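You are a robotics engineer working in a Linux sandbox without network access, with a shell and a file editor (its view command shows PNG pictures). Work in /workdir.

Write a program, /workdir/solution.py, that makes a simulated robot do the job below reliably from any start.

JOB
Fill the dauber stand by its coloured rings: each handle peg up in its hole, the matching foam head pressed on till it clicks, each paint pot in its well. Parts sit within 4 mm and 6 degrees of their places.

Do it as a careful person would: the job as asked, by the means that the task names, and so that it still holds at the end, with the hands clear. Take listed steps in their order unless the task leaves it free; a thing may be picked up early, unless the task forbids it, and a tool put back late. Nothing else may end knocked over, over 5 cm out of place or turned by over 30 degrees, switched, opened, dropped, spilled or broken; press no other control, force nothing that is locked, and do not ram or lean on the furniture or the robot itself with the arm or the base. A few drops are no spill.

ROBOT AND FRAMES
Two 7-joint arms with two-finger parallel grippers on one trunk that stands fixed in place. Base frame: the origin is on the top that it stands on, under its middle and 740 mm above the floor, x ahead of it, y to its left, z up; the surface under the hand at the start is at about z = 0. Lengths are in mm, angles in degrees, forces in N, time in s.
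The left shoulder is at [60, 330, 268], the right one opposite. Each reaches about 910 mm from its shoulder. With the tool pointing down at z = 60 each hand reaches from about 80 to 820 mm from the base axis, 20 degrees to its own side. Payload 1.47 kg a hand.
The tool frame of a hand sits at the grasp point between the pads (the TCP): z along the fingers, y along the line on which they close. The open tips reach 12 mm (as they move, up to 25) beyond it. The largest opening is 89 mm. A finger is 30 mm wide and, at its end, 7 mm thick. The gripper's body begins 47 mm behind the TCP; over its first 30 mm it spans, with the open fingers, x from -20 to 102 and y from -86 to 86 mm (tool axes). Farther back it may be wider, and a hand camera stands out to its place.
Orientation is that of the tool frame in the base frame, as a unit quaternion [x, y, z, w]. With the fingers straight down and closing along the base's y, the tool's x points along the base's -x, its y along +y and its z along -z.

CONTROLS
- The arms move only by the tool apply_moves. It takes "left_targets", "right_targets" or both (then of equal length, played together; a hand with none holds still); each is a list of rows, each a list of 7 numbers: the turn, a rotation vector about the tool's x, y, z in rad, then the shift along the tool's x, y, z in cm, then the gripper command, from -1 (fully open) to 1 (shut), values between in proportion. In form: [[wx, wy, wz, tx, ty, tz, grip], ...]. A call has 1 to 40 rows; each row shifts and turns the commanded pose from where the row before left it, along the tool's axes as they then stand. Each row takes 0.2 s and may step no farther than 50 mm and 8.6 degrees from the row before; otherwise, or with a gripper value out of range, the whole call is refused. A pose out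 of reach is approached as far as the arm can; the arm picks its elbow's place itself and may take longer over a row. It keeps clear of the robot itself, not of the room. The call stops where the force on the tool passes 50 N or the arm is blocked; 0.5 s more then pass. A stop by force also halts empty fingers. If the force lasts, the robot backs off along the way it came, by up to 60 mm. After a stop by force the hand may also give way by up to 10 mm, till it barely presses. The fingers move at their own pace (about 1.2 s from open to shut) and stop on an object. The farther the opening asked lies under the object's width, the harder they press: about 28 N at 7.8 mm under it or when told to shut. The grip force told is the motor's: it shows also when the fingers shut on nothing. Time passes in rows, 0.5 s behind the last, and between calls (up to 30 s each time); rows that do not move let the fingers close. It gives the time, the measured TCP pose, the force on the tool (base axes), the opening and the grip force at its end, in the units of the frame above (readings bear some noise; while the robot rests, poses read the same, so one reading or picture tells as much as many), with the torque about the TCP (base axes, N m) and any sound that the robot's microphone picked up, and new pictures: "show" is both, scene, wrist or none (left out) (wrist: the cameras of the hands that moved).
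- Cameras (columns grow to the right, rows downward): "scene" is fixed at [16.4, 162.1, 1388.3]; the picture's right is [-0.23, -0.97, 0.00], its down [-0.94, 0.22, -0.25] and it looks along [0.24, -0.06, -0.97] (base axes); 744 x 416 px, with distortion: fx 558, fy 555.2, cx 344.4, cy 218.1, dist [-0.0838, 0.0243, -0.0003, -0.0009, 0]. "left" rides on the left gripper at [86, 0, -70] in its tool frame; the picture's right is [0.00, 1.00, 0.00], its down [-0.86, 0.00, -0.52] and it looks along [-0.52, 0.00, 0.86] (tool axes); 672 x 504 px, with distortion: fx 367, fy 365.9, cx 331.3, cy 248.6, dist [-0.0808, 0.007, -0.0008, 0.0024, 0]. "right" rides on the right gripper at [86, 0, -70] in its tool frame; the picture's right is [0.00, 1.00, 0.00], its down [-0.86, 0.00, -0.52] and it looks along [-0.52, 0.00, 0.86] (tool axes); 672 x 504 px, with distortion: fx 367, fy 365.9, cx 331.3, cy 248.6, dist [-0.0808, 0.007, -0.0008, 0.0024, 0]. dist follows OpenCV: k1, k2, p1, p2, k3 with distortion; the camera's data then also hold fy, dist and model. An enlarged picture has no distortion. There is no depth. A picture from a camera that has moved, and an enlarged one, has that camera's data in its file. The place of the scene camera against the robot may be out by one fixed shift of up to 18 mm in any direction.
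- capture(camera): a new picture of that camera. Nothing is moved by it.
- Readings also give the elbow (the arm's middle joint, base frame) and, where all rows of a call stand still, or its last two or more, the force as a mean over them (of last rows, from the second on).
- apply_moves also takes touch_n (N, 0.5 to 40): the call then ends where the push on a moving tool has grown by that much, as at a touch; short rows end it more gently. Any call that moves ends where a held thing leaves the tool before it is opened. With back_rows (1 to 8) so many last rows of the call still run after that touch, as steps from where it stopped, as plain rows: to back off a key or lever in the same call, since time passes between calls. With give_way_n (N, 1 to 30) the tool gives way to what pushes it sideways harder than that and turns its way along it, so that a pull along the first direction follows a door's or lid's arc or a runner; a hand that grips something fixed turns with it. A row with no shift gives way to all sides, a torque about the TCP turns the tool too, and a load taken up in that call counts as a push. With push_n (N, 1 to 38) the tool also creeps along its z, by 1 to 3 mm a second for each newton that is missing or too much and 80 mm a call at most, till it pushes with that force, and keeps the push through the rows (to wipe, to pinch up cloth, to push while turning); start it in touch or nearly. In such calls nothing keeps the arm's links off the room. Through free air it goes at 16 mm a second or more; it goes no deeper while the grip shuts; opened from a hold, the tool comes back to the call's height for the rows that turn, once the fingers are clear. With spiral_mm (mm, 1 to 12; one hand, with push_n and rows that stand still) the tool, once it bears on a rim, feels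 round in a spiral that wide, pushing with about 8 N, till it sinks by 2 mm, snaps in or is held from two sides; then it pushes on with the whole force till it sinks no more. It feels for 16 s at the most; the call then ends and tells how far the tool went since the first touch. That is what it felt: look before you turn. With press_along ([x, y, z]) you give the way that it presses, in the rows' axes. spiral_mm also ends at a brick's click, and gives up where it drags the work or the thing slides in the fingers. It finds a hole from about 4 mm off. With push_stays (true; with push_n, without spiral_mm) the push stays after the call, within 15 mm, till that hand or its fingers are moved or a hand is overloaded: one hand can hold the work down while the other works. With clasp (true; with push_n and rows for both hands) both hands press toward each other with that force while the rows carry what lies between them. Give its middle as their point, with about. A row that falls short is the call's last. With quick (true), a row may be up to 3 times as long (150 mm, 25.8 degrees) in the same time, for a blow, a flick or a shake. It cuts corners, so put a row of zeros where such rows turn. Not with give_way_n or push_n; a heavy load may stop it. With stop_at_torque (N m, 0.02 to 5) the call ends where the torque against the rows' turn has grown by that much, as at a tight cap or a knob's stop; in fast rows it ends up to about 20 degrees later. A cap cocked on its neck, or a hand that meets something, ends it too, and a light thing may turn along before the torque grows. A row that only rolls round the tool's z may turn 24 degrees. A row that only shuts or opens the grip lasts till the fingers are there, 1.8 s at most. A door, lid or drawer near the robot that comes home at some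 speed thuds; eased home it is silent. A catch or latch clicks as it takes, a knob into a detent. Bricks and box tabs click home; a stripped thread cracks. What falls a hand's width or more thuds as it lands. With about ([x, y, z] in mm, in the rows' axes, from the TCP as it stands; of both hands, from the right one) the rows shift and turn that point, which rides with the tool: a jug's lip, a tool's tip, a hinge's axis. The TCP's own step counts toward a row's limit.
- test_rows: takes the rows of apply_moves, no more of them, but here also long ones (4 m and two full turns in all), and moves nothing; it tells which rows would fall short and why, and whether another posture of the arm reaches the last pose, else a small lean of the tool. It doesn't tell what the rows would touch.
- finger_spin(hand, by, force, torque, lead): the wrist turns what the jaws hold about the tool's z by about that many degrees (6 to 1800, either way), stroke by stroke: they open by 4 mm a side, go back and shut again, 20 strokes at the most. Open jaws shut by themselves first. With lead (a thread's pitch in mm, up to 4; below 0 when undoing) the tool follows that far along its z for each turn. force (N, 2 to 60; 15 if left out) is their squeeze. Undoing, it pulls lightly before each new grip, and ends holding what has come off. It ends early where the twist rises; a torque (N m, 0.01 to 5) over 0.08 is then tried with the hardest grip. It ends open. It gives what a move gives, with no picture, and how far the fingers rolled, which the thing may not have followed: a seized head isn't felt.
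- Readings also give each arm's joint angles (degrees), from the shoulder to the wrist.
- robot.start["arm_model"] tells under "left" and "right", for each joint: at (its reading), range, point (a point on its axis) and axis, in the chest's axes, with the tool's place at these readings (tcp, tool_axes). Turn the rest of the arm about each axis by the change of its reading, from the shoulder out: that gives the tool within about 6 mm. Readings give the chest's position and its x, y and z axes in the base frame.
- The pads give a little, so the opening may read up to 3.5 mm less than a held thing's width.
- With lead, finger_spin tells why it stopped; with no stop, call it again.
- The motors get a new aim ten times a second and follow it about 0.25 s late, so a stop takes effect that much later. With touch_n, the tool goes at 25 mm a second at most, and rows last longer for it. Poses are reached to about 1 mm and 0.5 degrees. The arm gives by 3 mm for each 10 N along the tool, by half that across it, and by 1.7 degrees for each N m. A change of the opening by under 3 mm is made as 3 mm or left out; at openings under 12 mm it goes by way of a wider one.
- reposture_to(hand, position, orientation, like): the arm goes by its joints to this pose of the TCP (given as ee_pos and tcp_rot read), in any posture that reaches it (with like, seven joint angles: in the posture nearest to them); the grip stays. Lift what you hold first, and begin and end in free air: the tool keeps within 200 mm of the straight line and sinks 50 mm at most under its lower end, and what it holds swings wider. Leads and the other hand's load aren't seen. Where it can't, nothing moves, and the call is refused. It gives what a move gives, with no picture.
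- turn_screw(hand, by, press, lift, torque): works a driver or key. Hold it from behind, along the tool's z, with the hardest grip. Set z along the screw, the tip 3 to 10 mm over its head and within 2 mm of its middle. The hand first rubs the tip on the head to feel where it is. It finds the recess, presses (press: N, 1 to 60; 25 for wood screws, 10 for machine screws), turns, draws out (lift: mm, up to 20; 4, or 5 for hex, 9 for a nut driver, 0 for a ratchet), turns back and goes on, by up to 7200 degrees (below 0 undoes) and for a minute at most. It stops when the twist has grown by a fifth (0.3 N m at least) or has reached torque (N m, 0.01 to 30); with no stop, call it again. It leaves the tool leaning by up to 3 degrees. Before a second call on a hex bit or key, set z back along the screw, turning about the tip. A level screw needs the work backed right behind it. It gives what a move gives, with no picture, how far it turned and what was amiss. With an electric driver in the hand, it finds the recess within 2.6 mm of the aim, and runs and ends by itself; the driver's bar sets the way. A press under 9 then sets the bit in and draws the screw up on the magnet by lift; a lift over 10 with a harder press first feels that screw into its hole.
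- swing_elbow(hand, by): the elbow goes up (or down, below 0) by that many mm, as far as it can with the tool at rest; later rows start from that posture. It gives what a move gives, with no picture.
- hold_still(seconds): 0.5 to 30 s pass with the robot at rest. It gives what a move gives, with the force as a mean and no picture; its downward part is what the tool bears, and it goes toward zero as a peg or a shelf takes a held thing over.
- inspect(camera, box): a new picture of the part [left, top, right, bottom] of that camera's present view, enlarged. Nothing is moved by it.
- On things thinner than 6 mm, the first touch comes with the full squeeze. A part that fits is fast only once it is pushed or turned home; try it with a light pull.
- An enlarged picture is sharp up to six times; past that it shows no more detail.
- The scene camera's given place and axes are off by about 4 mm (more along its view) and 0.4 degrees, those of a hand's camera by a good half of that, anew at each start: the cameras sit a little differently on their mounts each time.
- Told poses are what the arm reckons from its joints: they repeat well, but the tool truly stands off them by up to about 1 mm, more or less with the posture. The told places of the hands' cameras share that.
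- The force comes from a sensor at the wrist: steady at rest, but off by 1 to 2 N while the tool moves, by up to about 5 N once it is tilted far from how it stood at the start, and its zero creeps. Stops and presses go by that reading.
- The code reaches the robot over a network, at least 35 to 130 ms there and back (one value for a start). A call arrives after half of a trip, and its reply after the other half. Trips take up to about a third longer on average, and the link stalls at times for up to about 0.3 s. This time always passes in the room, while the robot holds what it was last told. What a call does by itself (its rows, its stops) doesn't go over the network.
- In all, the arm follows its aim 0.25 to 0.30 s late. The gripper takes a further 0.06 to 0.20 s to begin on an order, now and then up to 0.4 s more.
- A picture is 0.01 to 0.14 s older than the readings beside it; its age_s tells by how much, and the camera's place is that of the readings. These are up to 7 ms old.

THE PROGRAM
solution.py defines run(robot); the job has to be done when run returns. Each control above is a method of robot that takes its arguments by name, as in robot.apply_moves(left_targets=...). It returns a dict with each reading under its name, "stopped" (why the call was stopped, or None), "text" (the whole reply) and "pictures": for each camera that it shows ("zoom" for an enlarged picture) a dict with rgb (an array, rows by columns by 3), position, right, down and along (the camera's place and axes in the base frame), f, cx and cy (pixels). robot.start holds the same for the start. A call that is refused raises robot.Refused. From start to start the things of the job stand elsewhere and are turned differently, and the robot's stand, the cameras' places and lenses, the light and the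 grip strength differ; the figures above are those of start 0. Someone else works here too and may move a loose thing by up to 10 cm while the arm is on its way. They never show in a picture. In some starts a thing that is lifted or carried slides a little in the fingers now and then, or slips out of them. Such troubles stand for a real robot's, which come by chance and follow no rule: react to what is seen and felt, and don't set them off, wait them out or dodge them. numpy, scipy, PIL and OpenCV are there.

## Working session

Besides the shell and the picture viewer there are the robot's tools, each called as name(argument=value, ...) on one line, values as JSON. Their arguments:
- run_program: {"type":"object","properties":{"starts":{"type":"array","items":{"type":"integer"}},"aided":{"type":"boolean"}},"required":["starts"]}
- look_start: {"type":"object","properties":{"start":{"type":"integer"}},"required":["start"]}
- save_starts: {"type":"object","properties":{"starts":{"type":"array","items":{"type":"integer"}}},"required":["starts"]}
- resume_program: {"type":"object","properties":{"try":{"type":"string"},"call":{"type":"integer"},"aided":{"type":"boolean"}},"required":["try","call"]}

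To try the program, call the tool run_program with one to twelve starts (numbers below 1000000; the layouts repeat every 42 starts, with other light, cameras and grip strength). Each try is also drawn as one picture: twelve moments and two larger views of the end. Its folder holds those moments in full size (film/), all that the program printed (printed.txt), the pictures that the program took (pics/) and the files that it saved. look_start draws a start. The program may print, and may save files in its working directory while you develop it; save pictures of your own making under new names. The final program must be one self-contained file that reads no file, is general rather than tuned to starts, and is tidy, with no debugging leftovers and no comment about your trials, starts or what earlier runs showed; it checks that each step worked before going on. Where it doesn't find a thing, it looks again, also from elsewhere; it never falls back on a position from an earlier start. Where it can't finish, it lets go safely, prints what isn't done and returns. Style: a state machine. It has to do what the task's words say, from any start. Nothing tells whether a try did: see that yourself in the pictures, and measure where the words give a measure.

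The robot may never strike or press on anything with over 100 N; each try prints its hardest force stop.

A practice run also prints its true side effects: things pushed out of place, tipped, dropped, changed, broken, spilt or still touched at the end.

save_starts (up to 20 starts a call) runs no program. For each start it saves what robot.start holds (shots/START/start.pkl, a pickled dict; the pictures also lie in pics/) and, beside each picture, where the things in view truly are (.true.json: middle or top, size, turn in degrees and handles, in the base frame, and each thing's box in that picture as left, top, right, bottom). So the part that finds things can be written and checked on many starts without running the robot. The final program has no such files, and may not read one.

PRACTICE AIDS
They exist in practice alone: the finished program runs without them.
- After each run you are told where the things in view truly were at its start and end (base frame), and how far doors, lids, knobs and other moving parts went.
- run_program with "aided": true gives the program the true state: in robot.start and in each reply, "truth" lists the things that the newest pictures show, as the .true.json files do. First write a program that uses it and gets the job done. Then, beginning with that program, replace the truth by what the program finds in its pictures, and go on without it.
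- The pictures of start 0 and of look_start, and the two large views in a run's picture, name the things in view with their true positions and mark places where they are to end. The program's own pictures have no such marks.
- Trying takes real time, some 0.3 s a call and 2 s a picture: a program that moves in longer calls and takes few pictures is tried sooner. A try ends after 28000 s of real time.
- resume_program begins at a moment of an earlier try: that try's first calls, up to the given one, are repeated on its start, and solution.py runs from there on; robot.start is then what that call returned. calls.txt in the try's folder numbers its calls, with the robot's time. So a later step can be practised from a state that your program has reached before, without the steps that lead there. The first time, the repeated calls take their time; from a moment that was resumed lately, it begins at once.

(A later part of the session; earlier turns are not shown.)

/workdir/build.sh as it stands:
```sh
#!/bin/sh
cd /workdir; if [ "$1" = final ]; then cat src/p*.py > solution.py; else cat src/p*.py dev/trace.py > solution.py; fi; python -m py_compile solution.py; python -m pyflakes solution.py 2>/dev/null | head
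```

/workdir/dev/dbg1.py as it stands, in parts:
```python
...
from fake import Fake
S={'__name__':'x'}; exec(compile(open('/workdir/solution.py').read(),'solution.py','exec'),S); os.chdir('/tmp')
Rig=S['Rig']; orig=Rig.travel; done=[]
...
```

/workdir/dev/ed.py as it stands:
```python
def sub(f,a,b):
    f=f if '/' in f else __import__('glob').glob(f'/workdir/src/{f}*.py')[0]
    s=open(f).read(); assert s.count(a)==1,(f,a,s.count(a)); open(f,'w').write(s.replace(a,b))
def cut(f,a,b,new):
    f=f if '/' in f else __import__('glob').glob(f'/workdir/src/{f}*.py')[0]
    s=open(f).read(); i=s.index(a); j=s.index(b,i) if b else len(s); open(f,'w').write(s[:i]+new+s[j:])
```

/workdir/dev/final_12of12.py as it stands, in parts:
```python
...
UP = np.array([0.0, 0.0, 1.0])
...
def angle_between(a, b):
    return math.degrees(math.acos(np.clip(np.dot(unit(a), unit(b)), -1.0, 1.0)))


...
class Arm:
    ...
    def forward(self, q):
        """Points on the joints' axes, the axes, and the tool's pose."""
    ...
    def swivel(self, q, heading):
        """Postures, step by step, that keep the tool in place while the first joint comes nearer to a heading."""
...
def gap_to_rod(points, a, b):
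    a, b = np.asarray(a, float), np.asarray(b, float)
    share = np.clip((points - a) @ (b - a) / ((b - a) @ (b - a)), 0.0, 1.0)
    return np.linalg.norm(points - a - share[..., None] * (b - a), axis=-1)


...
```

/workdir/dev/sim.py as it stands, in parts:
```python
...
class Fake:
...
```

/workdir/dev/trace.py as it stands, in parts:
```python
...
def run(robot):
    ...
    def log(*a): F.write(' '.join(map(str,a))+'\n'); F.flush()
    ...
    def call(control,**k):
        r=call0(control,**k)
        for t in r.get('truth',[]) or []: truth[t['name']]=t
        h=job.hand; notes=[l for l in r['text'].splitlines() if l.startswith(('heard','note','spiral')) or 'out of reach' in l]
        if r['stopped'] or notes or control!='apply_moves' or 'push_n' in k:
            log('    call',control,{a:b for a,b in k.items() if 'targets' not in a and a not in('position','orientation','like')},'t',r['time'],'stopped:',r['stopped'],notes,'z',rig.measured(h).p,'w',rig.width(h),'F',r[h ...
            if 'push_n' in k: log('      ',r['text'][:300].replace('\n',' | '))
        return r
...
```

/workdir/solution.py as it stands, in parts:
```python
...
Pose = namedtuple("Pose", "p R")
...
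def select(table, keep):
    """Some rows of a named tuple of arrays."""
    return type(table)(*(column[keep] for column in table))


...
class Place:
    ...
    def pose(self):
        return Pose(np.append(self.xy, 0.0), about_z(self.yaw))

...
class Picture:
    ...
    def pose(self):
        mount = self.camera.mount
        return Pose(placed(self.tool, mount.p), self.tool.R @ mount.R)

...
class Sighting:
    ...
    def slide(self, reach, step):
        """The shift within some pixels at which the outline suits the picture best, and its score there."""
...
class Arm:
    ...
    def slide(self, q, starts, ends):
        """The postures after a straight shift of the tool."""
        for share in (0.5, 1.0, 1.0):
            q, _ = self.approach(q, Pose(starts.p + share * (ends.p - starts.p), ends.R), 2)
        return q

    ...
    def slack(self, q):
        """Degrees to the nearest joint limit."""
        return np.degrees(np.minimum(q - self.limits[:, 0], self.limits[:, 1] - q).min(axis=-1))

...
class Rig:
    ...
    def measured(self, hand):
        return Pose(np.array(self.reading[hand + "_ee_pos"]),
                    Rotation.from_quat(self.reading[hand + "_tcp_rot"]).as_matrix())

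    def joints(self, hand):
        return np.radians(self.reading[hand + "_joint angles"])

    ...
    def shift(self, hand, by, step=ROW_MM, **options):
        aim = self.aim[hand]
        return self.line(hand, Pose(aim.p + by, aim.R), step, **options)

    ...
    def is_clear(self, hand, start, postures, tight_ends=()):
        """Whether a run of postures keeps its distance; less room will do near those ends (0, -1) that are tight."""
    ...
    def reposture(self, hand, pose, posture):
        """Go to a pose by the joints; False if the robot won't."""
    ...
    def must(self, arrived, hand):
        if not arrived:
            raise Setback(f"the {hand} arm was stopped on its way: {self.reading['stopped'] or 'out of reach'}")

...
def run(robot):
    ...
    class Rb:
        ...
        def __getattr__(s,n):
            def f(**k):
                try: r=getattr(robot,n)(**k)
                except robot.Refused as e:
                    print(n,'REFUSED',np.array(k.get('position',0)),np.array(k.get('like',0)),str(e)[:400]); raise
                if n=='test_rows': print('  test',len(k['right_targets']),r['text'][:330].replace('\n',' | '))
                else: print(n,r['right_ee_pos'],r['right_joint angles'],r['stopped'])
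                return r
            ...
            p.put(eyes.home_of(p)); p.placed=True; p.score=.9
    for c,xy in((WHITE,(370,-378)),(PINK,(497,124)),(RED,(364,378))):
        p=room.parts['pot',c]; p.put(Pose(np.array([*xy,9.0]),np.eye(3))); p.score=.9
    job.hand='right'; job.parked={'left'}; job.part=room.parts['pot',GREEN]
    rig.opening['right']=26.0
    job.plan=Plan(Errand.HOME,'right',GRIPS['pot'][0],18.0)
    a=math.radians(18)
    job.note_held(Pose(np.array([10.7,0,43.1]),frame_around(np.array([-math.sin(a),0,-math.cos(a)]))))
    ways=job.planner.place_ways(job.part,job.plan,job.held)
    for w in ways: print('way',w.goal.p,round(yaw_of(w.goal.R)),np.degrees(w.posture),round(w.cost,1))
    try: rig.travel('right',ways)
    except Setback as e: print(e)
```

resume_program(try="034_start3045", call=322, aided=true)

```text
start 3045: the program ran to its end; ended at 426 s after 49 calls; force stops 0; side effects: daub pot green is still touched; picture: runs/037_start3045/film.png
truly, at the start (base frame, mm): white dauber handle middle [337.0, 198.0, 57.0], turned -90.0 degrees; white paint pot middle [370.0, -378.0, 32.0], turned -25.0 degrees; pink dauber handle middle [255.0, 198.0, 57.0], turned -90.0 degrees; pink paint pot middle [497.0, 124.0, 32.0], turned -50.0 degrees; purple dauber handle middle [337.0, 274.0, 57.0], turned -90.0 degrees; purple paint pot middle [485.0, -207.0, 32.0], turned 160.0 degrees; red dauber handle middle [255.0, 350.0, 57.0], turned -90.0 degrees; red paint pot middle [364.0, 378.0, 32.0], turned 37.0 degrees; green dauber handle middle [255.0, 274.0, 57.0], turned -90.0 degrees; green paint pot middle [488.0, -306.0, 32.0], turned 168.0 degrees; white foam head middle [216.0, -324.0, 30.0], turned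 -57.0 degrees; pink foam head middle [375.0, -293.0, 30.0], turned -94.0 degrees; purple foam head middle [311.0, -300.0, 30.0], turned -148.0 degrees; red foam head middle [255.0, -238.0, 30.0], turned -90.0 degrees; green foam head middle [423.0, -202.0, 30.0], turned -69.0 degrees; dauber stand middle [318.0, -20.0, 29.0], turned -90.0 degrees
truly, at the end (base frame, mm): white dauber handle middle [347.0, 108.0, 65.0], turned -90.0 degrees; white paint pot middle [370.0, -378.0, 32.0], turned -25.0 degrees; pink paint pot middle [497.0, 124.0, 32.0], turned -50.0 degrees; purple dauber handle middle [347.0, -20.0, 65.0], turned -151.0 degrees; purple paint pot middle [292.0, -20.0, 38.0], turned 99.0 degrees; red paint pot middle [364.0, 378.0, 32.0], turned 37.0 degrees; green dauber handle middle [347.0, -148.0, 65.0], turned -45.0 degrees; green paint pot middle [478.0, -287.0, 338.0], turned 168.0 degrees; white foam head middle [347.0, 108.0, 124.0], turned -117.0 degrees; pink foam head middle [347.0, 44.0, 124.0], turned -109.0 degrees; purple foam head middle [347.0, -20.0, 125.0], turned -178.0 degrees; red foam head middle [347.0, -84.0, 124.0], turned -56.0 degrees; green foam head middle [347.0, -148.0, 124.0], turned -54.0 degrees
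[476.0, -284.3, 119.7] [0.494, 0.855, -0.08, 0.136] [119.1, 9.8, -106.5, 142.3, -13.6, 36.1, -96.4] [329.5, 375.4, 320.3] [17.1, -43.7, -18.0, 136.2, -12.3, 85.9, 49.7]
way [ 289.  -147.2   59.3] -15 [ 78.9 -30.3 -37.  166.8 -54.4  42.2 -77.6] 17.9
way [ 288.9 -148.    59.3] 0 [ 74.1 -33.2 -37.  169.9 -57.5  37.1 -93.4] 22.9
way [ 289.  -148.8   59.3] 15 [  69.9  -35.4  -38.7  172.4  -58.8   31.9 -111.5] 30.0
  test 1 every row is in reach
  test 3 every row is in reach
  test 4 every row is in reach
  test 1 every row is in reach
  test 3 every row is in reach
  test 5 every row is in reach
  test 3 every row is in reach
  test 3 every row is in reach
  test 6 every row is in reach
  test 4 every row is in reach
  test 4 every row is in reach
  test 6 every row is in reach
  test 3 every row is in reach
  test 3 every row is in reach
  test 6 every row is in reach
  test 4 every row is in reach
  test 4 every row is in reach
  test 6 every row is in reach
  test 6 every row is in reach
apply_moves [475.9, -285.2, 360.4] [136.1, 26.8, -133.0, 115.2, 3.5, 75.1, -119.3] None
reposture_to REFUSED [ 330.  -147.2  360. ] [  88.   -39.4  -35.8  121.2  -21.8   92.2 -107. ] it found no way there; nothing moved
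  test 1 every row is in reach
  test 3 every row is in reach
  test 4 every row is in reach
  test 1 every row is in reach
  test 3 every row is in reach
  test 5 every row is in reach
  test 3 every row is in reach
  test 3 every row is in reach
  test 6 every row is in reach
  test 4 every row is in reach
  test 4 every row is in reach
  test 6 every row is in reach
apply_moves [476.1, -285.0, 360.2] [136.1, 26.8, -133.0, 115.1, 3.4, 75.1, -119.3] None
reposture_to REFUSED [ 330. -148.  360.] [  86.4  -38.9  -35.   121.4  -21.1   91.9 -122.9] it found no way there; nothing moved
  test 1 every row is in reach
  test 3 every row is in reach
  test 4 every row is in reach
  test 1 every row is in reach
  test 3 every row is in reach
  test 5 every row is in reach
  test 3 every row is in reach
  test 3 every row is in reach
  test 6 every row is in reach
  test 4 every row is in reach
  test 4 every row is in reach
  test 6 every row is in reach
apply_moves [476.1, -285.0, 360.3] [136.1, 26.8, -133.0, 115.1, 3.4, 75.1, -119.3] None
reposture_to REFUSED [ 330.  -148.8  360. ] [  85.2  -38.5  -34.4  121.5  -20.6   91.7 -138.6] it found no way there; nothing moved
no way for the right hand
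```

```bash
cd /workdir && cp dev/final_12of12.py solution.py; cat > dev/r1.py <<'EOF'
from sim import *
np.set_printoptions(precision=1,suppress=True,linewidth=200)
f=Fake(3045); arm=f.arm['right']
a=np.radians([136.1, 26.8, -133.0, 115.2, 3.5, 75.1, -119.3]); b=np.radians([88,-39.4,-35.8,121.2,-21.8,92.2,-107])
qs=np.linspace(a,b,11); t=arm.forward(qs)[2]
for p,R in zip(*t): print(p, round(float(gap_to_rod(p,t.p[0],t.p[-1]))), round(angle_between(R[:,2],-UP)))
sw=arm.swivel(a,-88*1.0 if arm.sense<0 else 88.0); print(arm.sense)
for q in sw: print(np.degrees(q))
EOF
cd dev && python r1.py; grep -h "reposture_to" ../runs/03[12]*/trace.txt | wc -l; grep -h "refused" ../runs/0[23]*/printed.txt | wc -l
```

```text
[ 475.6 -284.9  360.1] 0 18
[ 471.  -269.5  304.4] 56 16
[ 458.6 -251.1  260.7] 100 17
[ 441.5 -230.1  230.5] 131 19
[ 422.5 -207.7  214.7] 147 21
[ 403.8 -185.6  212.9] 149 21
[ 386.6 -166.1  224.2] 138 20
[ 371.5 -151.1  246.8] 116 17
[ 357.9 -142.3  278.7] 85 13
[ 344.6 -140.8  317.4] 45 7
[ 330.2 -147.   360.4] 0 0
1.0
[ 136.1   26.8 -133.   115.2    3.5   75.1 -119.3]
[ 130.6   29.7 -129.7  115.1    7.2   75.4 -122.5]
[ 125.5   33.1 -127.   115.    11.2   76.1 -125.9]
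[ 120.6   36.8 -125.   114.8   15.4   77.1 -129.5]
[ 116.2   40.8 -123.5  114.5   19.8   78.5 -133.2]
[ 112.    45.  -122.7  114.1   24.2   80.3 -137. ]
[ 108.    49.4 -122.3  113.6   28.7   82.5 -140.7]
[ 104.2   53.9 -122.5  113.1   33.    85.1 -144.3]
[ 100.6   58.5 -123.1  112.6   37.2   88.1 -147.8]
[  96.9   63.  -124.   112.    41.3   91.4 -151.1]
[  93.3   67.5 -125.4  111.5   45.2   95.  -154.3]
[  89.7   71.9 -127.2  110.9   49.    98.8 -157.2]
82
0
```

```bash
cd /workdir && cat > /tmp/e1.py <<'EOF'
from ed import sub
sub('p4', '''    def reposture(self, hand, pose, posture):
        """Go to a pose by the joints; False if the robot won't."""
''', '''    def reposture(self, hand, pose, posture, splits=2):
        """Go to a pose by the joints, in halves if the robot won't do it at once; False if that fails too."""
''')
sub('p4', '''        except Setback:
            return False
        self.aim[hand] = self.measured(hand) if self.reading["stopped"] else pose
        self.must(not self.reading["stopped"], hand)
        return True
''', '''        except Setback:
            return splits > 0 and self.reposture_in_halves(hand, pose, posture, splits - 1)
        self.aim[hand] = self.measured(hand) if self.reading["stopped"] else pose
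        self.must(not self.reading["stopped"], hand)
        return True

    def reposture_in_halves(self, hand, pose, posture, splits):
        """Stop halfway, with the tool brought back to the straight line, so that it swings out less."""
        arm, start = self.arms[hand], self.joints(hand)
        halfway = (start + posture)[None] / 2
        swung = arm.forward(halfway)[2]
        halfway = arm.slide(halfway, swung, Pose((self.aim[hand].p + pose.p)[None] / 2, swung.R))
        stages = np.vstack([np.linspace(start, halfway[0], 12), np.linspace(halfway[0], posture, 12)])
        return (arm.slack(halfway[0]) > 3.0 and self.is_clear(hand, start, stages)
                and self.reposture(hand, select(arm.forward(halfway)[2], 0), halfway[0], splits)
                and self.reposture(hand, pose, posture, splits))
''')
EOF
PYTHONPATH=dev python /tmp/e1.py; ./build.sh final; python - <<'EOF'
s=open('/workdir/runs/037_start3045/solution.py').read()
dbg=s[s.index('\n\nARM='):]
open('/workdir/solution.py','a').write(dbg.replace("if n=='test_rows': print(","if n=='test_rows': 'every row' in r['text'] or print("))
EOF
python -m py_compile solution.py
```

```text
(no output)
```

resume_program(try="034_start3045", call=322, aided=true)

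```text
start 3045: the program ran to its end; ended at 426 s after 34 calls; force stops 0; side effects: daub pot green is still touched; picture: runs/038_start3045/film.png
truly, at the start (base frame, mm): white dauber handle middle [337.0, 198.0, 57.0], turned -90.0 degrees; white paint pot middle [370.0, -378.0, 32.0], turned -25.0 degrees; pink dauber handle middle [255.0, 198.0, 57.0], turned -90.0 degrees; pink paint pot middle [497.0, 124.0, 32.0], turned -50.0 degrees; purple dauber handle middle [337.0, 274.0, 57.0], turned -90.0 degrees; purple paint pot middle [485.0, -207.0, 32.0], turned 160.0 degrees; red dauber handle middle [255.0, 350.0, 57.0], turned -90.0 degrees; red paint pot middle [364.0, 378.0, 32.0], turned 37.0 degrees; green dauber handle middle [255.0, 274.0, 57.0], turned -90.0 degrees; green paint pot middle [488.0, -306.0, 32.0], turned 168.0 degrees; white foam head middle [216.0, -324.0, 30.0], turned -57.0 degrees; pink foam head middle [375.0, -293.0, 30.0], turned -94.0 degrees; purple foam head middle [311.0, -300.0, 30.0], turned -148.0 degrees; red foam head middle [255.0, -238.0, 30.0], turned -90.0 degrees; green foam head middle [423.0, -202.0, 30.0], turned -69.0 degrees; dauber stand middle [318.0, -20.0, 29.0], turned -90.0 degrees
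truly, at the end (base frame, mm): white dauber handle middle [347.0, 108.0, 65.0], turned -90.0 degrees; white paint pot middle [370.0, -378.0, 32.0], turned -25.0 degrees; pink dauber handle middle [347.0, 44.0, 65.0], turned -60.0 degrees; pink paint pot middle [497.0, 124.0, 32.0], turned -50.0 degrees; purple dauber handle middle [347.0, -20.0, 65.0], turned -151.0 degrees; purple paint pot middle [292.0, -20.0, 38.0], turned 99.0 degrees; red dauber handle middle [347.0, -84.0, 65.0], turned -75.0 degrees; red paint pot middle [364.0, 378.0, 32.0], turned 37.0 degrees; green dauber handle middle [347.0, -148.0, 65.0], turned -45.0 degrees; green paint pot middle [291.0, -148.0, 69.0], turned -132.0 degrees; white foam head middle [347.0, 108.0, 124.0], turned -117.0 degrees; pink foam head middle [347.0, 44.0, 124.0], turned -109.0 degrees; purple foam head middle [347.0, -20.0, 125.0], turned -178.0 degrees; red foam head middle [347.0, -84.0, 124.0], turned -56.0 degrees; green foam head middle [347.0, -148.0, 124.0], turned -54.0 degrees; dauber stand middle [318.0, -20.0, 29.0], turned -90.0 degrees
[476.0, -284.3, 119.7] [0.494, 0.855, -0.08, 0.136] [119.1, 9.8, -106.5, 142.3, -13.6, 36.1, -96.4] [329.5, 375.4, 320.3] [17.1, -43.7, -18.0, 136.2, -12.3, 85.9, 49.7]
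way [ 289.  -147.2   59.3] -15 [ 78.9 -30.3 -37.  166.8 -54.4  42.2 -77.6] 17.9
way [ 288.9 -148.    59.3] 0 [ 74.1 -33.2 -37.  169.9 -57.5  37.1 -93.4] 22.9
way [ 289.  -148.8   59.3] 15 [  69.9  -35.4  -38.7  172.4  -58.8   31.9 -111.5] 30.0
apply_moves [475.4, -285.1, 359.9] [135.9, 27.0, -132.9, 115.3, 3.7, 75.1, -119.5] None
reposture_to REFUSED [ 330.  -147.2  360. ] [  88.   -39.4  -35.8  121.2  -21.8   92.2 -107. ] it found no way there; nothing moved
reposture_to REFUSED [ 403.  -215.7  360. ] [  96.9  -13.1  -66.    98.2  -13.7  108.4 -112.9] it found no way there; nothing moved
reposture_to [438.9, -249.3, 359.5] [116.5, 12.7, -105.8, 97.4, -1.8, 101.9, -124.0] None
reposture_to REFUSED [ 403.  -215.7  360. ] [  96.9  -13.1  -66.    98.2  -13.7  108.4 -112.9] it found no way there; nothing moved
apply_moves [288.3, -147.4, 91.2] [94.7, -46.3, -57.2, 168.1, -71.6, 53.2, -84.3] None
```

```bash
cd /workdir && cp dev/final_12of12.py solution.py; cat > dev/r1.py <<'EOF'
from sim import *
np.set_printoptions(precision=1,suppress=True,linewidth=200)
f=Fake(3045); arm=f.arm['right']
A=[135.9, 27.0, -132.9, 115.3, 3.7, 75.1, -119.5];Q=[116.5, 12.7, -105.8, 97.4, -1.8, 101.9, -124.0];H=[96.9,-13.1,-66.,98.2,-13.7,108.4,-112.9];B=[88,-39.4,-35.8,121.2,-21.8,92.2,-107]
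for n,a,b in(('A-B',A,B),('A-H',A,H),('A-Q',A,Q),('Q-H',Q,H),('H-B',H,B),('Q-B',Q,B)):
    qs=np.radians(np.linspace(a,b,21)); t=arm.forward(qs)[2]
    print(n,'sink',round(min(t.p[0,2],t.p[-1,2])-t.p[:,2].min()),'off',gap_to_rod(t.p,t.p[0],t.p[-1]).max().round(), 'elbow',arm.forward(qs)[0][[0,10,20],3])
EOF
cd dev && python r1.py | tr -s ' ' | paste - - -
```

```text
A-B sink 148 off 150.0 elbow [[ 13.9 -232.1 545.3]	 [ 118.2 -335.2 559.9]	 [ 85.2 -484.2 521.4]]
A-H sink 70 off 72.0 elbow [[ 13.9 -232.1 545.3]	 [ 94.2 -283. 559.9]	 [ 112.9 -369.7 558.2]]
A-Q sink 12 off 13.0 elbow [[ 13.9 -232.1 545.3]	 [ 52.3 -242.4 552.4]	 [ 82.5 -262.4 557. ]]
Q-H sink 23 off 23.0 elbow [[ 82.5 -262.4 557. ]	 [ 109.2 -312.5 561. ]	 [ 112.9 -369.7 558.2]]
H-B sink 13 off 14.0 elbow [[ 112.9 -369.7 558.2]	 [ 104.8 -428.2 545.4]	 [ 85.2 -484.2 521.4]]
Q-B sink 73 off 74.0 elbow [[ 82.5 -262.4 557. ]	 [ 119.1 -369.3 557.1]	 [ 85.2 -484.2 521.4]]
```

```bash
cd /workdir && ./build.sh final; python - <<'EOF'
s=open('/workdir/runs/037_start3045/solution.py').read()
dbg=s[s.index('\n\nARM='):s.index("    ways=job.planner")].replace("if n=='test_rows': print(","if n=='test_rows': 'every row' in r['text'] or print(")
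dbg+='''
    arm=rig.arms['right']
    rig.shift('right',240*UP)
    def go(q,name,like=True):
        q=np.radians(q); P=select(arm.forward(q[None])[2],0)
        print('--',name,'slack',round(arm.slack(q)))
        return rig.reposture('right',P,q,0)
    Q=np.array([116.5, 12.7, -105.8, 97.4, -1.8, 101.9, -124.0]);H=np.array([96.9,-13.1,-66.,98.2,-13.7,108.4,-112.9]);B=np.array([88,-39.4,-35.8,121.2,-21.8,92.2,-107])
    go(Q,'Q')
    for s in (1,.8,.6,.4):
        if go(Q+s*(H-Q),f'Q+{s}'): break
    go(H,'H'); go(B,'B'); go(H,'H'); go(Q,'Q')
    print(np.degrees(arm.limits).T)
'''
open('/workdir/solution.py','a').write(dbg)
EOF
python -m py_compile solution.py
```

```text
(no output)
```

resume_program(try="034_start3045", call=322, aided=true)

```text
start 3045: the program ran to its end; ended at 422 s after 9 calls; force stops 0; side effects: daub pot green is still touched; picture: runs/039_start3045/film.png
truly, at the start (base frame, mm): white dauber handle middle [337.0, 198.0, 57.0], turned -90.0 degrees; white paint pot middle [370.0, -378.0, 32.0], turned -25.0 degrees; pink dauber handle middle [255.0, 198.0, 57.0], turned -90.0 degrees; pink paint pot middle [497.0, 124.0, 32.0], turned -50.0 degrees; purple dauber handle middle [337.0, 274.0, 57.0], turned -90.0 degrees; purple paint pot middle [485.0, -207.0, 32.0], turned 160.0 degrees; red dauber handle middle [255.0, 350.0, 57.0], turned -90.0 degrees; red paint pot middle [364.0, 378.0, 32.0], turned 37.0 degrees; green dauber handle middle [255.0, 274.0, 57.0], turned -90.0 degrees; green paint pot middle [488.0, -306.0, 32.0], turned 168.0 degrees; white foam head middle [216.0, -324.0, 30.0], turned -57.0 degrees; pink foam head middle [375.0, -293.0, 30.0], turned -94.0 degrees; purple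 foam head middle [311.0, -300.0, 30.0], turned -148.0 degrees; red foam head middle [255.0, -238.0, 30.0], turned -90.0 degrees; green foam head middle [423.0, -202.0, 30.0], turned -69.0 degrees; dauber stand middle [318.0, -20.0, 29.0], turned -90.0 degrees
truly, at the end (base frame, mm): white dauber handle middle [347.0, 108.0, 65.0], turned -90.0 degrees; white paint pot middle [370.0, -378.0, 32.0], turned -25.0 degrees; pink paint pot middle [497.0, 124.0, 32.0], turned -50.0 degrees; purple dauber handle middle [347.0, -20.0, 65.0], turned -151.0 degrees; purple paint pot middle [292.0, -20.0, 38.0], turned 99.0 degrees; red paint pot middle [364.0, 378.0, 32.0], turned 37.0 degrees; green dauber handle middle [347.0, -148.0, 65.0], turned -45.0 degrees; green paint pot middle [394.0, -218.0, 340.0], turned -169.0 degrees; white foam head middle [347.0, 108.0, 124.0], turned -117.0 degrees; pink foam head middle [347.0, 44.0, 124.0], turned -109.0 degrees; purple foam head middle [347.0, -20.0, 125.0], turned -178.0 degrees; red foam head middle [347.0, -84.0, 124.0], turned -56.0 degrees; green foam head middle [347.0, -148.0, 124.0], turned -54.0 degrees; dauber stand middle [318.0, -20.0, 29.0], turned -90.0 degrees; dauber parts board middle [380.0, -20.0, 17.0], turned -90.0 degrees
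[476.0, -284.3, 119.7] [0.494, 0.855, -0.08, 0.136] [119.1, 9.8, -106.5, 142.3, -13.6, 36.1, -96.4] [329.5, 375.4, 320.3] [17.1, -43.7, -18.0, 136.2, -12.3, 85.9, 49.7]
apply_moves [476.4, -285.7, 359.7] [136.6, 26.4, -133.3, 115.2, 3.1, 75.0, -119.0] None
-- Q slack 51
reposture_to [439.1, -249.1, 358.8] [114.3, 14.2, -104.8, 97.4, -0.5, 101.9, -125.5] None
-- Q+1 slack 62
reposture_to REFUSED [ 403.3 -216.   360.2] [  96.9  -13.1  -66.    98.2  -13.7  108.4 -112.9] it found no way there; nothing moved
-- Q+0.8 slack 60
reposture_to REFUSED [ 412.2 -219.6  345.7] [ 100.8   -7.9  -74.    98.   -11.3  107.1 -115.1] it found no way there; nothing moved
-- Q+0.6 slack 58
reposture_to [421.1, -225.6, 338.0] [102.8, -2.8, -80.0, 98.0, -8.9, 105.6, -117.5] None
-- H slack 62
reposture_to [402.9, -215.8, 359.7] [93.1, -11.5, -63.4, 98.4, -12.6, 108.0, -114.4] None
-- B slack 60
reposture_to [329.5, -146.8, 360.2] [85.4, -38.5, -34.2, 121.6, -20.7, 91.5, -108.1] None
-- H slack 62
reposture_to [404.1, -215.8, 360.1] [93.0, -11.3, -63.5, 98.3, -12.4, 107.9, -114.5] None
-- Q slack 51
reposture_to REFUSED [ 438.9 -249.3  359.4] [ 116.5   12.7 -105.8   97.4   -1.8  101.9 -124. ] it found no way there; nothing moved
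[[-175. -116. -175.   -3. -175.  -95. -175.]
 [ 175.  118.  175.  181.  175.  178.  175.]]
```

```bash
cd /workdir && sed -i 's/def reposture(self, hand, pose, posture, splits=2)/def reposture(self, hand, pose, posture, splits=3)/' src/p4_rig.py && python - <<'EOF'
p='/workdir/dev/trace.py'; s=open(p).read()
s=s.replace("""        r=call0(control,**k)
""","""        try: r=call0(control,**k)
        except Setback as e: log('    REFUSED',str(e)[:120],np.degrees(rig.joints(k.get('hand','left'))),np.array(k.get('like',0))); raise
""")
open(p,'w').write(s)
EOF
cd dev && OMP_NUM_THREADS=1 python sim.py 2 3 | tail; cd ..; ./build.sh; awk 'length>120' src/*.py
```

```text
2 t 390 rep 5 cpu 27 l12 l0 l0 l12 l12 r0 r24 r0 r18 r12 r18 r24 r24 l18 l24
3 t 404 rep 7 cpu 25 l12 l0 l0 l12 l12 r0 r0 r0 r18 l12 l24 l18 r24 r24 r24
```

run_program(starts=[4033,4035,4037,4039,4040,4041])

```text
start 4033: the program ran to its end; ended at 632 s after 452 calls; force stops 0; side effects: none; picture: runs/040_start4033/film.png
truly, at the start (base frame, mm): white dauber handle middle [337.0, 398.0, 57.0], turned -90.0 degrees; white paint pot middle [332.0, -270.0, 17.0], turned -2.0 degrees; pink dauber handle middle [255.0, 398.0, 57.0], turned -90.0 degrees; pink paint pot middle [465.0, 336.0, 32.0], turned 169.0 degrees; purple dauber handle middle [337.0, 474.0, 57.0], turned -90.0 degrees; purple paint pot middle [449.0, -21.0, 32.0], turned 117.0 degrees; red dauber handle middle [255.0, 550.0, 57.0], turned -90.0 degrees; red paint pot middle [360.0, 550.0, 32.0], turned -94.0 degrees; green dauber handle middle [255.0, 474.0, 57.0], turned -90.0 degrees; green paint pot middle [431.0, -142.0, 32.0], turned 154.0 degrees; white foam head middle [127.0, -177.0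, 21.0], turned -167.0 degrees; pink foam head middle [337.0, -114.0, 30.0], turned -90.0 degrees; purple foam head middle [99.0, 21.0, 21.0], turned -30.0 degrees; red foam head middle [106.0, 116.0, 21.0], turned -119.0 degrees; green foam head middle [337.0, -38.0, 30.0], turned -90.0 degrees; dauber stand middle [318.0, 180.0, 29.0], turned -90.0 degrees
truly, at the end (base frame, mm): white paint pot middle [292.0, 308.0, 38.0], turned 0.0 degrees; pink dauber handle middle [347.0, 244.0, 65.0], turned -75.0 degrees; pink paint pot middle [292.0, 244.0, 38.0], turned 79.0 degrees; purple dauber handle middle [347.0, 180.0, 65.0], turned -120.0 degrees; purple paint pot middle [292.0, 180.0, 38.0], turned 117.0 degrees; red dauber handle middle [347.0, 116.0, 65.0], turned 165.0 degrees; red paint pot middle [292.0, 116.0, 38.0], turned -79.0 degrees; green dauber handle middle [347.0, 52.0, 65.0], turned -106.0 degrees; green paint pot middle [292.0, 52.0, 38.0], turned -146.0 degrees; white foam head middle [347.0, 308.0, 124.0], turned -62.0 degrees; pink foam head middle [347.0, 244.0, 124.0], turned -30.0 degrees; purple foam head middle [347.0, 180.0, 124.0], turned 45.0 degrees; red foam head middle [347.0, 116.0, 124.0], turned -119.0 degrees; green foam head middle [347.0, 52.0, 125.0], turned -90.0 degrees; lilac t-shirt middle [165.0, -536.0, 32.0], its own corners (two of the hem, then the upper outer ends) [[119.0, -533.0, 2.0], [165.0, -550.0, 1.0], [214.0, -614.0, 1.0], [155.0, -429.0, 4.0]], the middle of its top edge [216.0, -510.0, 2.0], 21% lying open; printing block middle [50.0, -720.0, 14.0], turned 98.0 degrees
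The stand is filled.

start 4035: the program ran to its end; ended at 591 s after 459 calls; force stops 0; side effects: none; picture: runs/040_start4035/film.png
truly, at the start (base frame, mm): white dauber handle middle [337.0, 298.0, 57.0], turned -90.0 degrees; white paint pot middle [335.0, -320.0, 32.0], turned -111.0 degrees; pink dauber handle middle [255.0, 298.0, 57.0], turned -90.0 degrees; pink paint pot middle [417.0, 181.0, 32.0], turned -177.0 degrees; purple dauber handle middle [337.0, 374.0, 57.0], turned -90.0 degrees; purple paint pot middle [419.0, -138.0, 32.0], turned -90.0 degrees; red dauber handle middle [255.0, 450.0, 57.0], turned -90.0 degrees; red paint pot middle [394.0, 432.0, 32.0], turned -58.0 degrees; green dauber handle middle [255.0, 374.0, 57.0], turned -90.0 degrees; green paint pot middle [441.0, -280.0, 32.0], turned -122.0 degrees; white foam head middle [254.0, -311.0, 30.0], turned -139.0 degrees; pink foam head middle [335.0, -254.0, 30.0], turned 42.0 degrees; purple foam head middle [49.0, -192.0, 21.0], turned -156.0 degrees; red foam head middle [224.0, -132.0, 30.0], turned -180.0 degrees; green foam head middle [337.0, -138.0, 30.0], turned -90.0 degrees; dauber stand middle [318.0, 80.0, 29.0], turned -90.0 degrees
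truly, at the end (base frame, mm): white paint pot middle [293.0, 208.0, 38.0], turned -25.0 degrees; pink dauber handle middle [347.0, 144.0, 65.0], turned -60.0 degrees; pink paint pot middle [292.0, 144.0, 38.0], turned -27.0 degrees; purple dauber handle middle [347.0, 80.0, 65.0], turned -105.0 degrees; purple paint pot middle [292.0, 80.0, 38.0], turned 168.0 degrees; red dauber handle middle [347.0, 16.0, 65.0], turned -105.0 degrees; red paint pot middle [292.0, 16.0, 38.0], turned -148.0 degrees; green dauber handle middle [347.0, -48.0, 65.0], turned -72.0 degrees; green paint pot middle [292.0, -48.0, 38.0], turned -32.0 degrees; white foam head middle [347.0, 208.0, 124.0], turned 131.0 degrees; pink foam head middle [347.0, 144.0, 124.0], turned 117.0 degrees; purple foam head middle [347.0, 80.0, 124.0], turned 24.0 degrees; red foam head middle [347.0, 16.0, 124.0], turned -150.0 degrees; green foam head middle [347.0, -48.0, 124.0], turned -75.0 degrees; lilac t-shirt middle [165.0, -636.0, 32.0], its own corners (two of the hem, then the upper outer ends) [[119.0, -633.0, 2.0], [165.0, -650.0, 1.0], [214.0, -714.0, 1.0], [155.0, -529.0, 4.0]], the middle of its top edge [216.0, -610.0, 2.0], 21% lying open; printing block middle [50.0, -820.0, 14.0], turned 98.0 degrees
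The stand is filled.

start 4037: the program ran to its end; ended at 579 s after 447 calls; force stops 0; side effects: none; picture: runs/040_start4037/film.png
truly, at the start (base frame, mm): white dauber handle middle [337.0, 398.0, 57.0], turned -90.0 degrees; white paint pot middle [337.0, -190.0, 32.0], turned -90.0 degrees; pink dauber handle middle [255.0, 398.0, 57.0], turned -90.0 degrees; pink paint pot middle [461.0, 311.0, 32.0], turned -32.0 degrees; purple dauber handle middle [337.0, 474.0, 57.0], turned -90.0 degrees; purple paint pot middle [419.0, -38.0, 32.0], turned -90.0 degrees; red dauber handle middle [255.0, 550.0, 57.0], turned -90.0 degrees; red paint pot middle [403.0, 527.0, 32.0], turned 15.0 degrees; green dauber handle middle [255.0, 474.0, 57.0], turned -90.0 degrees; green paint pot middle [398.0, -143.0, 32.0], turned 87.0 degrees; white foam head middle [116.0, -212.0, 21.0], turned -140.0 degrees; pink foam head middle [337.0, -114.0, 30.0], turned -90.0 degrees; purple foam head middle [218.0, -118.0, 30.0], turned 93.0 degrees; red foam head middle [128.0, -7.0, 21.0], turned -77.0 degrees; green foam head middle [337.0, -38.0, 30.0], turned -90.0 degrees; dauber stand middle [318.0, 180.0, 29.0], turned -90.0 degrees
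truly, at the end (base frame, mm): white paint pot middle [292.0, 308.0, 38.0], turned -15.0 degrees; pink dauber handle middle [347.0, 244.0, 65.0], turned -75.0 degrees; pink paint pot middle [292.0, 244.0, 38.0], turned -122.0 degrees; purple dauber handle middle [347.0, 180.0, 65.0], turned -104.0 degrees; purple paint pot middle [292.0, 181.0, 38.0], turned 0.0 degrees; red dauber handle middle [347.0, 116.0, 65.0], turned 165.0 degrees; red paint pot middle [292.0, 117.0, 38.0], turned 75.0 degrees; green paint pot middle [292.0, 52.0, 38.0], turned 147.0 degrees; white foam head middle [347.0, 308.0, 124.0], turned -110.0 degrees; pink foam head middle [347.0, 244.0, 125.0], turned -135.0 degrees; purple foam head middle [347.0, 180.0, 124.0], turned 153.0 degrees; red foam head middle [347.0, 116.0, 124.0], turned -32.0 degrees; green foam head middle [347.0, 52.0, 124.0], turned -75.0 degrees; lilac t-shirt middle [165.0, -536.0, 32.0], its own corners (two of the hem, then the upper outer ends) [[119.0, -533.0, 2.0], [165.0, -550.0, 1.0], [214.0, -614.0, 1.0], [155.0, -429.0, 4.0]], the middle of its top edge [216.0, -510.0, 2.0], 21% lying open; printing block middle [50.0, -720.0, 14.0], turned 98.0 degrees
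The stand is filled.

start 4039: the program ran to its end; ended at 661 s after 502 calls; force stops 0; side effects: none; picture: runs/040_start4039/film.png
truly, at the start (base frame, mm): white dauber handle middle [337.0, 198.0, 57.0], turned -90.0 degrees; white paint pot middle [337.0, -390.0, 32.0], turned -90.0 degrees; pink dauber handle middle [255.0, 198.0, 57.0], turned -90.0 degrees; pink paint pot middle [471.0, 171.0, 32.0], turned 15.0 degrees; purple dauber handle middle [337.0, 274.0, 57.0], turned -90.0 degrees; purple paint pot middle [414.0, -157.0, 32.0], turned 170.0 degrees; red dauber handle middle [255.0, 350.0, 57.0], turned -90.0 degrees; red paint pot middle [361.0, 377.0, 32.0], turned 34.0 degrees; green dauber handle middle [255.0, 274.0, 57.0], turned -90.0 degrees; green paint pot middle [454.0, -290.0, 32.0], turned -114.0 degrees; white foam head middle [232.0, -419.0, 30.0], turned -163.0 degrees; pink foam head middle [337.0, -314.0, 30.0], turned -90.0 degrees; purple foam head middle [91.0, -188.0, 21.0], turned -23.0 degrees; red foam head middle [176.0, -169.0, 20.0], turned -91.0 degrees; green foam head middle [337.0, -238.0, 30.0], turned -90.0 degrees; dauber stand middle [318.0, -20.0, 29.0], turned -90.0 degrees
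truly, at the end (base frame, mm): white dauber handle middle [347.0, 108.0, 65.0], turned -105.0 degrees; white paint pot middle [292.0, 108.0, 38.0], turned 0.0 degrees; pink dauber handle middle [347.0, 44.0, 65.0], turned -59.0 degrees; pink paint pot middle [292.0, 45.0, 38.0], turned -60.0 degrees; purple dauber handle middle [347.0, -20.0, 65.0], turned -89.0 degrees; purple paint pot middle [293.0, -20.0, 38.0], turned -55.0 degrees; red dauber handle middle [347.0, -84.0, 65.0], turned -75.0 degrees; red paint pot middle [292.0, -84.0, 38.0], turned -42.0 degrees; green dauber handle middle [347.0, -148.0, 65.0], turned -45.0 degrees; green paint pot middle [292.0, -148.0, 38.0], turned -54.0 degrees; white foam head middle [347.0, 108.0, 124.0], turned -13.0 degrees; pink foam head middle [347.0, 44.0, 124.0], turned -60.0 degrees; purple foam head middle [347.0, -20.0, 124.0], turned 22.0 degrees; red foam head middle [347.0, -84.0, 124.0], turned -139.0 degrees; green foam head middle [347.0, -148.0, 124.0], turned -76.0 degrees; lilac t-shirt middle [165.0, -736.0, 32.0], its own corners (two of the hem, then the upper outer ends) [[119.0, -733.0, 2.0], [164.0, -750.0, 1.0], [214.0, -814.0, 1.0], [155.0, -629.0, 4.0]], the middle of its top edge [216.0, -710.0, 2.0], 21% lying open
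The stand is filled.

start 4040: the program ran to its end; ended at 562 s after 429 calls; force stops 0; side effects: none; picture: runs/040_start4040/film.png
truly, at the start (base frame, mm): white dauber handle middle [287.0, 248.0, 57.0], turned -90.0 degrees; white paint pot middle [304.0, -342.0, 32.0], turned 4.0 degrees; pink dauber handle middle [205.0, 248.0, 57.0], turned -90.0 degrees; pink paint pot middle [415.0, 198.0, 32.0], turned -113.0 degrees; purple dauber handle middle [287.0, 324.0, 57.0], turned -90.0 degrees; purple paint pot middle [396.0, -174.0, 32.0], turned 75.0 degrees; red dauber handle middle [205.0, 400.0, 57.0], turned -90.0 degrees; red paint pot middle [308.0, 382.0, 32.0], turned 2.0 degrees; green dauber handle middle [205.0, 324.0, 57.0], turned -90.0 degrees; green paint pot middle [389.0, -245.0, 32.0], turned -26.0 degrees; white foam head middle [3.0, -180.0, 21.0], turned -104.0 degrees; pink foam head middle [287.0, -264.0, 30.0], turned -90.0 degrees; purple foam head middle [208.0, -225.0, 30.0], turned -50.0 degrees; red foam head middle [157.0, -126.0, 30.0], turned -100.0 degrees; green foam head middle [287.0, -188.0, 30.0], turned -90.0 degrees; dauber stand middle [268.0, 30.0, 29.0], turned -90.0 degrees
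truly, at the end (base frame, mm): white paint pot middle [242.0, 158.0, 38.0], turned 154.0 degrees; pink dauber handle middle [297.0, 94.0, 65.0], turned -60.0 degrees; pink paint pot middle [242.0, 94.0, 38.0], turned 7.0 degrees; purple dauber handle middle [297.0, 30.0, 65.0], turned -90.0 degrees; purple paint pot middle [242.0, 30.0, 38.0], turned -180.0 degrees; red dauber handle middle [297.0, -34.0, 65.0], turned -90.0 degrees; red paint pot middle [243.0, -34.0, 38.0], turned -103.0 degrees; green dauber handle middle [297.0, -98.0, 65.0], turned -60.0 degrees; green paint pot middle [241.0, -98.0, 38.0], turned 78.0 degrees; white foam head middle [297.0, 158.0, 124.0], turned -105.0 degrees; pink foam head middle [297.0, 94.0, 124.0], turned -15.0 degrees; purple foam head middle [297.0, 30.0, 124.0], turned -6.0 degrees; red foam head middle [297.0, -34.0, 124.0], turned -100.0 degrees; green foam head middle [297.0, -98.0, 124.0], turned -75.0 degrees; lilac t-shirt middle [115.0, -686.0, 32.0], its own corners (two of the hem, then the upper outer ends) [[69.0, -683.0, 2.0], [114.0, -700.0, 1.0], [164.0, -764.0, 1.0], [105.0, -579.0, 4.0]], the middle of its top edge [166.0, -660.0, 2.0], 21% lying open
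The stand is filled.

start 4041: the program ran to its end; ended at 587 s after 442 calls; force stops 0; side effects: none; picture: runs/040_start4041/film.png
truly, at the start (base frame, mm): white dauber handle middle [337.0, 298.0, 57.0], turned -90.0 degrees; white paint pot middle [337.0, -290.0, 32.0], turned -90.0 degrees; pink dauber handle middle [255.0, 298.0, 57.0], turned -90.0 degrees; pink paint pot middle [414.0, 217.0, 32.0], turned -112.0 degrees; purple dauber handle middle [337.0, 374.0, 57.0], turned -90.0 degrees; purple paint pot middle [425.0, -108.0, 32.0], turned 138.0 degrees; red dauber handle middle [255.0, 450.0, 57.0], turned -90.0 degrees; red paint pot middle [365.0, 463.0, 32.0], turned -89.0 degrees; green dauber handle middle [255.0, 374.0, 57.0], turned -90.0 degrees; green paint pot middle [457.0, -166.0, 32.0], turned -72.0 degrees; white foam head middle [161.0, -269.0, 21.0], turned 104.0 degrees; pink foam head middle [348.0, -207.0, 30.0], turned 5.0 degrees; purple foam head middle [79.0, -66.0, 21.0], turned -51.0 degrees; red foam head middle [229.0, -29.0, 30.0], turned 16.0 degrees; green foam head middle [337.0, -138.0, 30.0], turned -90.0 degrees; dauber stand middle [318.0, 80.0, 29.0], turned -90.0 degrees
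truly, at the end (base frame, mm): white dauber handle middle [347.0, 208.0, 65.0], turned -105.0 degrees; white paint pot middle [292.0, 208.0, 38.0], turned -15.0 degrees; pink dauber handle middle [347.0, 144.0, 65.0], turned -60.0 degrees; pink paint pot middle [292.0, 144.0, 38.0], turned 40.0 degrees; purple dauber handle middle [347.0, 80.0, 65.0], turned -150.0 degrees; purple paint pot middle [292.0, 80.0, 38.0], turned 47.0 degrees; red dauber handle middle [347.0, 16.0, 65.0], turned -105.0 degrees; red paint pot middle [292.0, 16.0, 38.0], turned -180.0 degrees; green dauber handle middle [347.0, -48.0, 65.0], turned -75.0 degrees; green paint pot middle [292.0, -48.0, 38.0], turned 3.0 degrees; white foam head middle [347.0, 208.0, 124.0], turned 119.0 degrees; pink foam head middle [347.0, 143.0, 124.0], turned 5.0 degrees; purple foam head middle [347.0, 80.0, 124.0], turned 24.0 degrees; red foam head middle [347.0, 16.0, 124.0], turned 31.0 degrees; green foam head middle [347.0, -48.0, 124.0], turned -105.0 degrees; lilac t-shirt middle [165.0, -636.0, 32.0], its own corners (two of the hem, then the upper outer ends) [[119.0, -633.0, 2.0], [164.0, -650.0, 1.0], [214.0, -714.0, 1.0], [155.0, -529.0, 4.0]], the middle of its top edge [216.0, -610.0, 2.0], 21% lying open
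The stand is filled.
```

```bash
cd /workdir; grep -h "REFUSED\|test_rows\|SETBACK" runs/040*/trace.txt | cut -c1-260 | head -20; python dev/sm.py 040 | cut -c1-220 | tail -30
```

```text
040_start4033 seen 15 END 632.2 cpu 75.23673307 | release green handle 0.39/0.66
040_start4035 seen 15 END 590.9 cpu 77.470586106 | in_hand pink handle 0.40; in_hand purple handle 0.38
040_start4037 seen 15 END 578.5 cpu 71.100466172 | sweep white head 0.56 v3; in_hand pink handle 0.40; release purple handle 0.42/0.67; examine white head 0.54; red pot 3 tries
040_start4039 seen 15 END 661.2 cpu 122.863976931 | in_hand pink handle 0.37; in_hand purple handle 0.35; green pot 4 tries; pink pot 3 tries
040_start4040 seen 15 END 562.4 cpu 98.22789701 | sweep red pot 0.54 v3; in_hand purple handle 0.36
040_start4041 seen 15 END 586.8 cpu 82.472100365 | 
```

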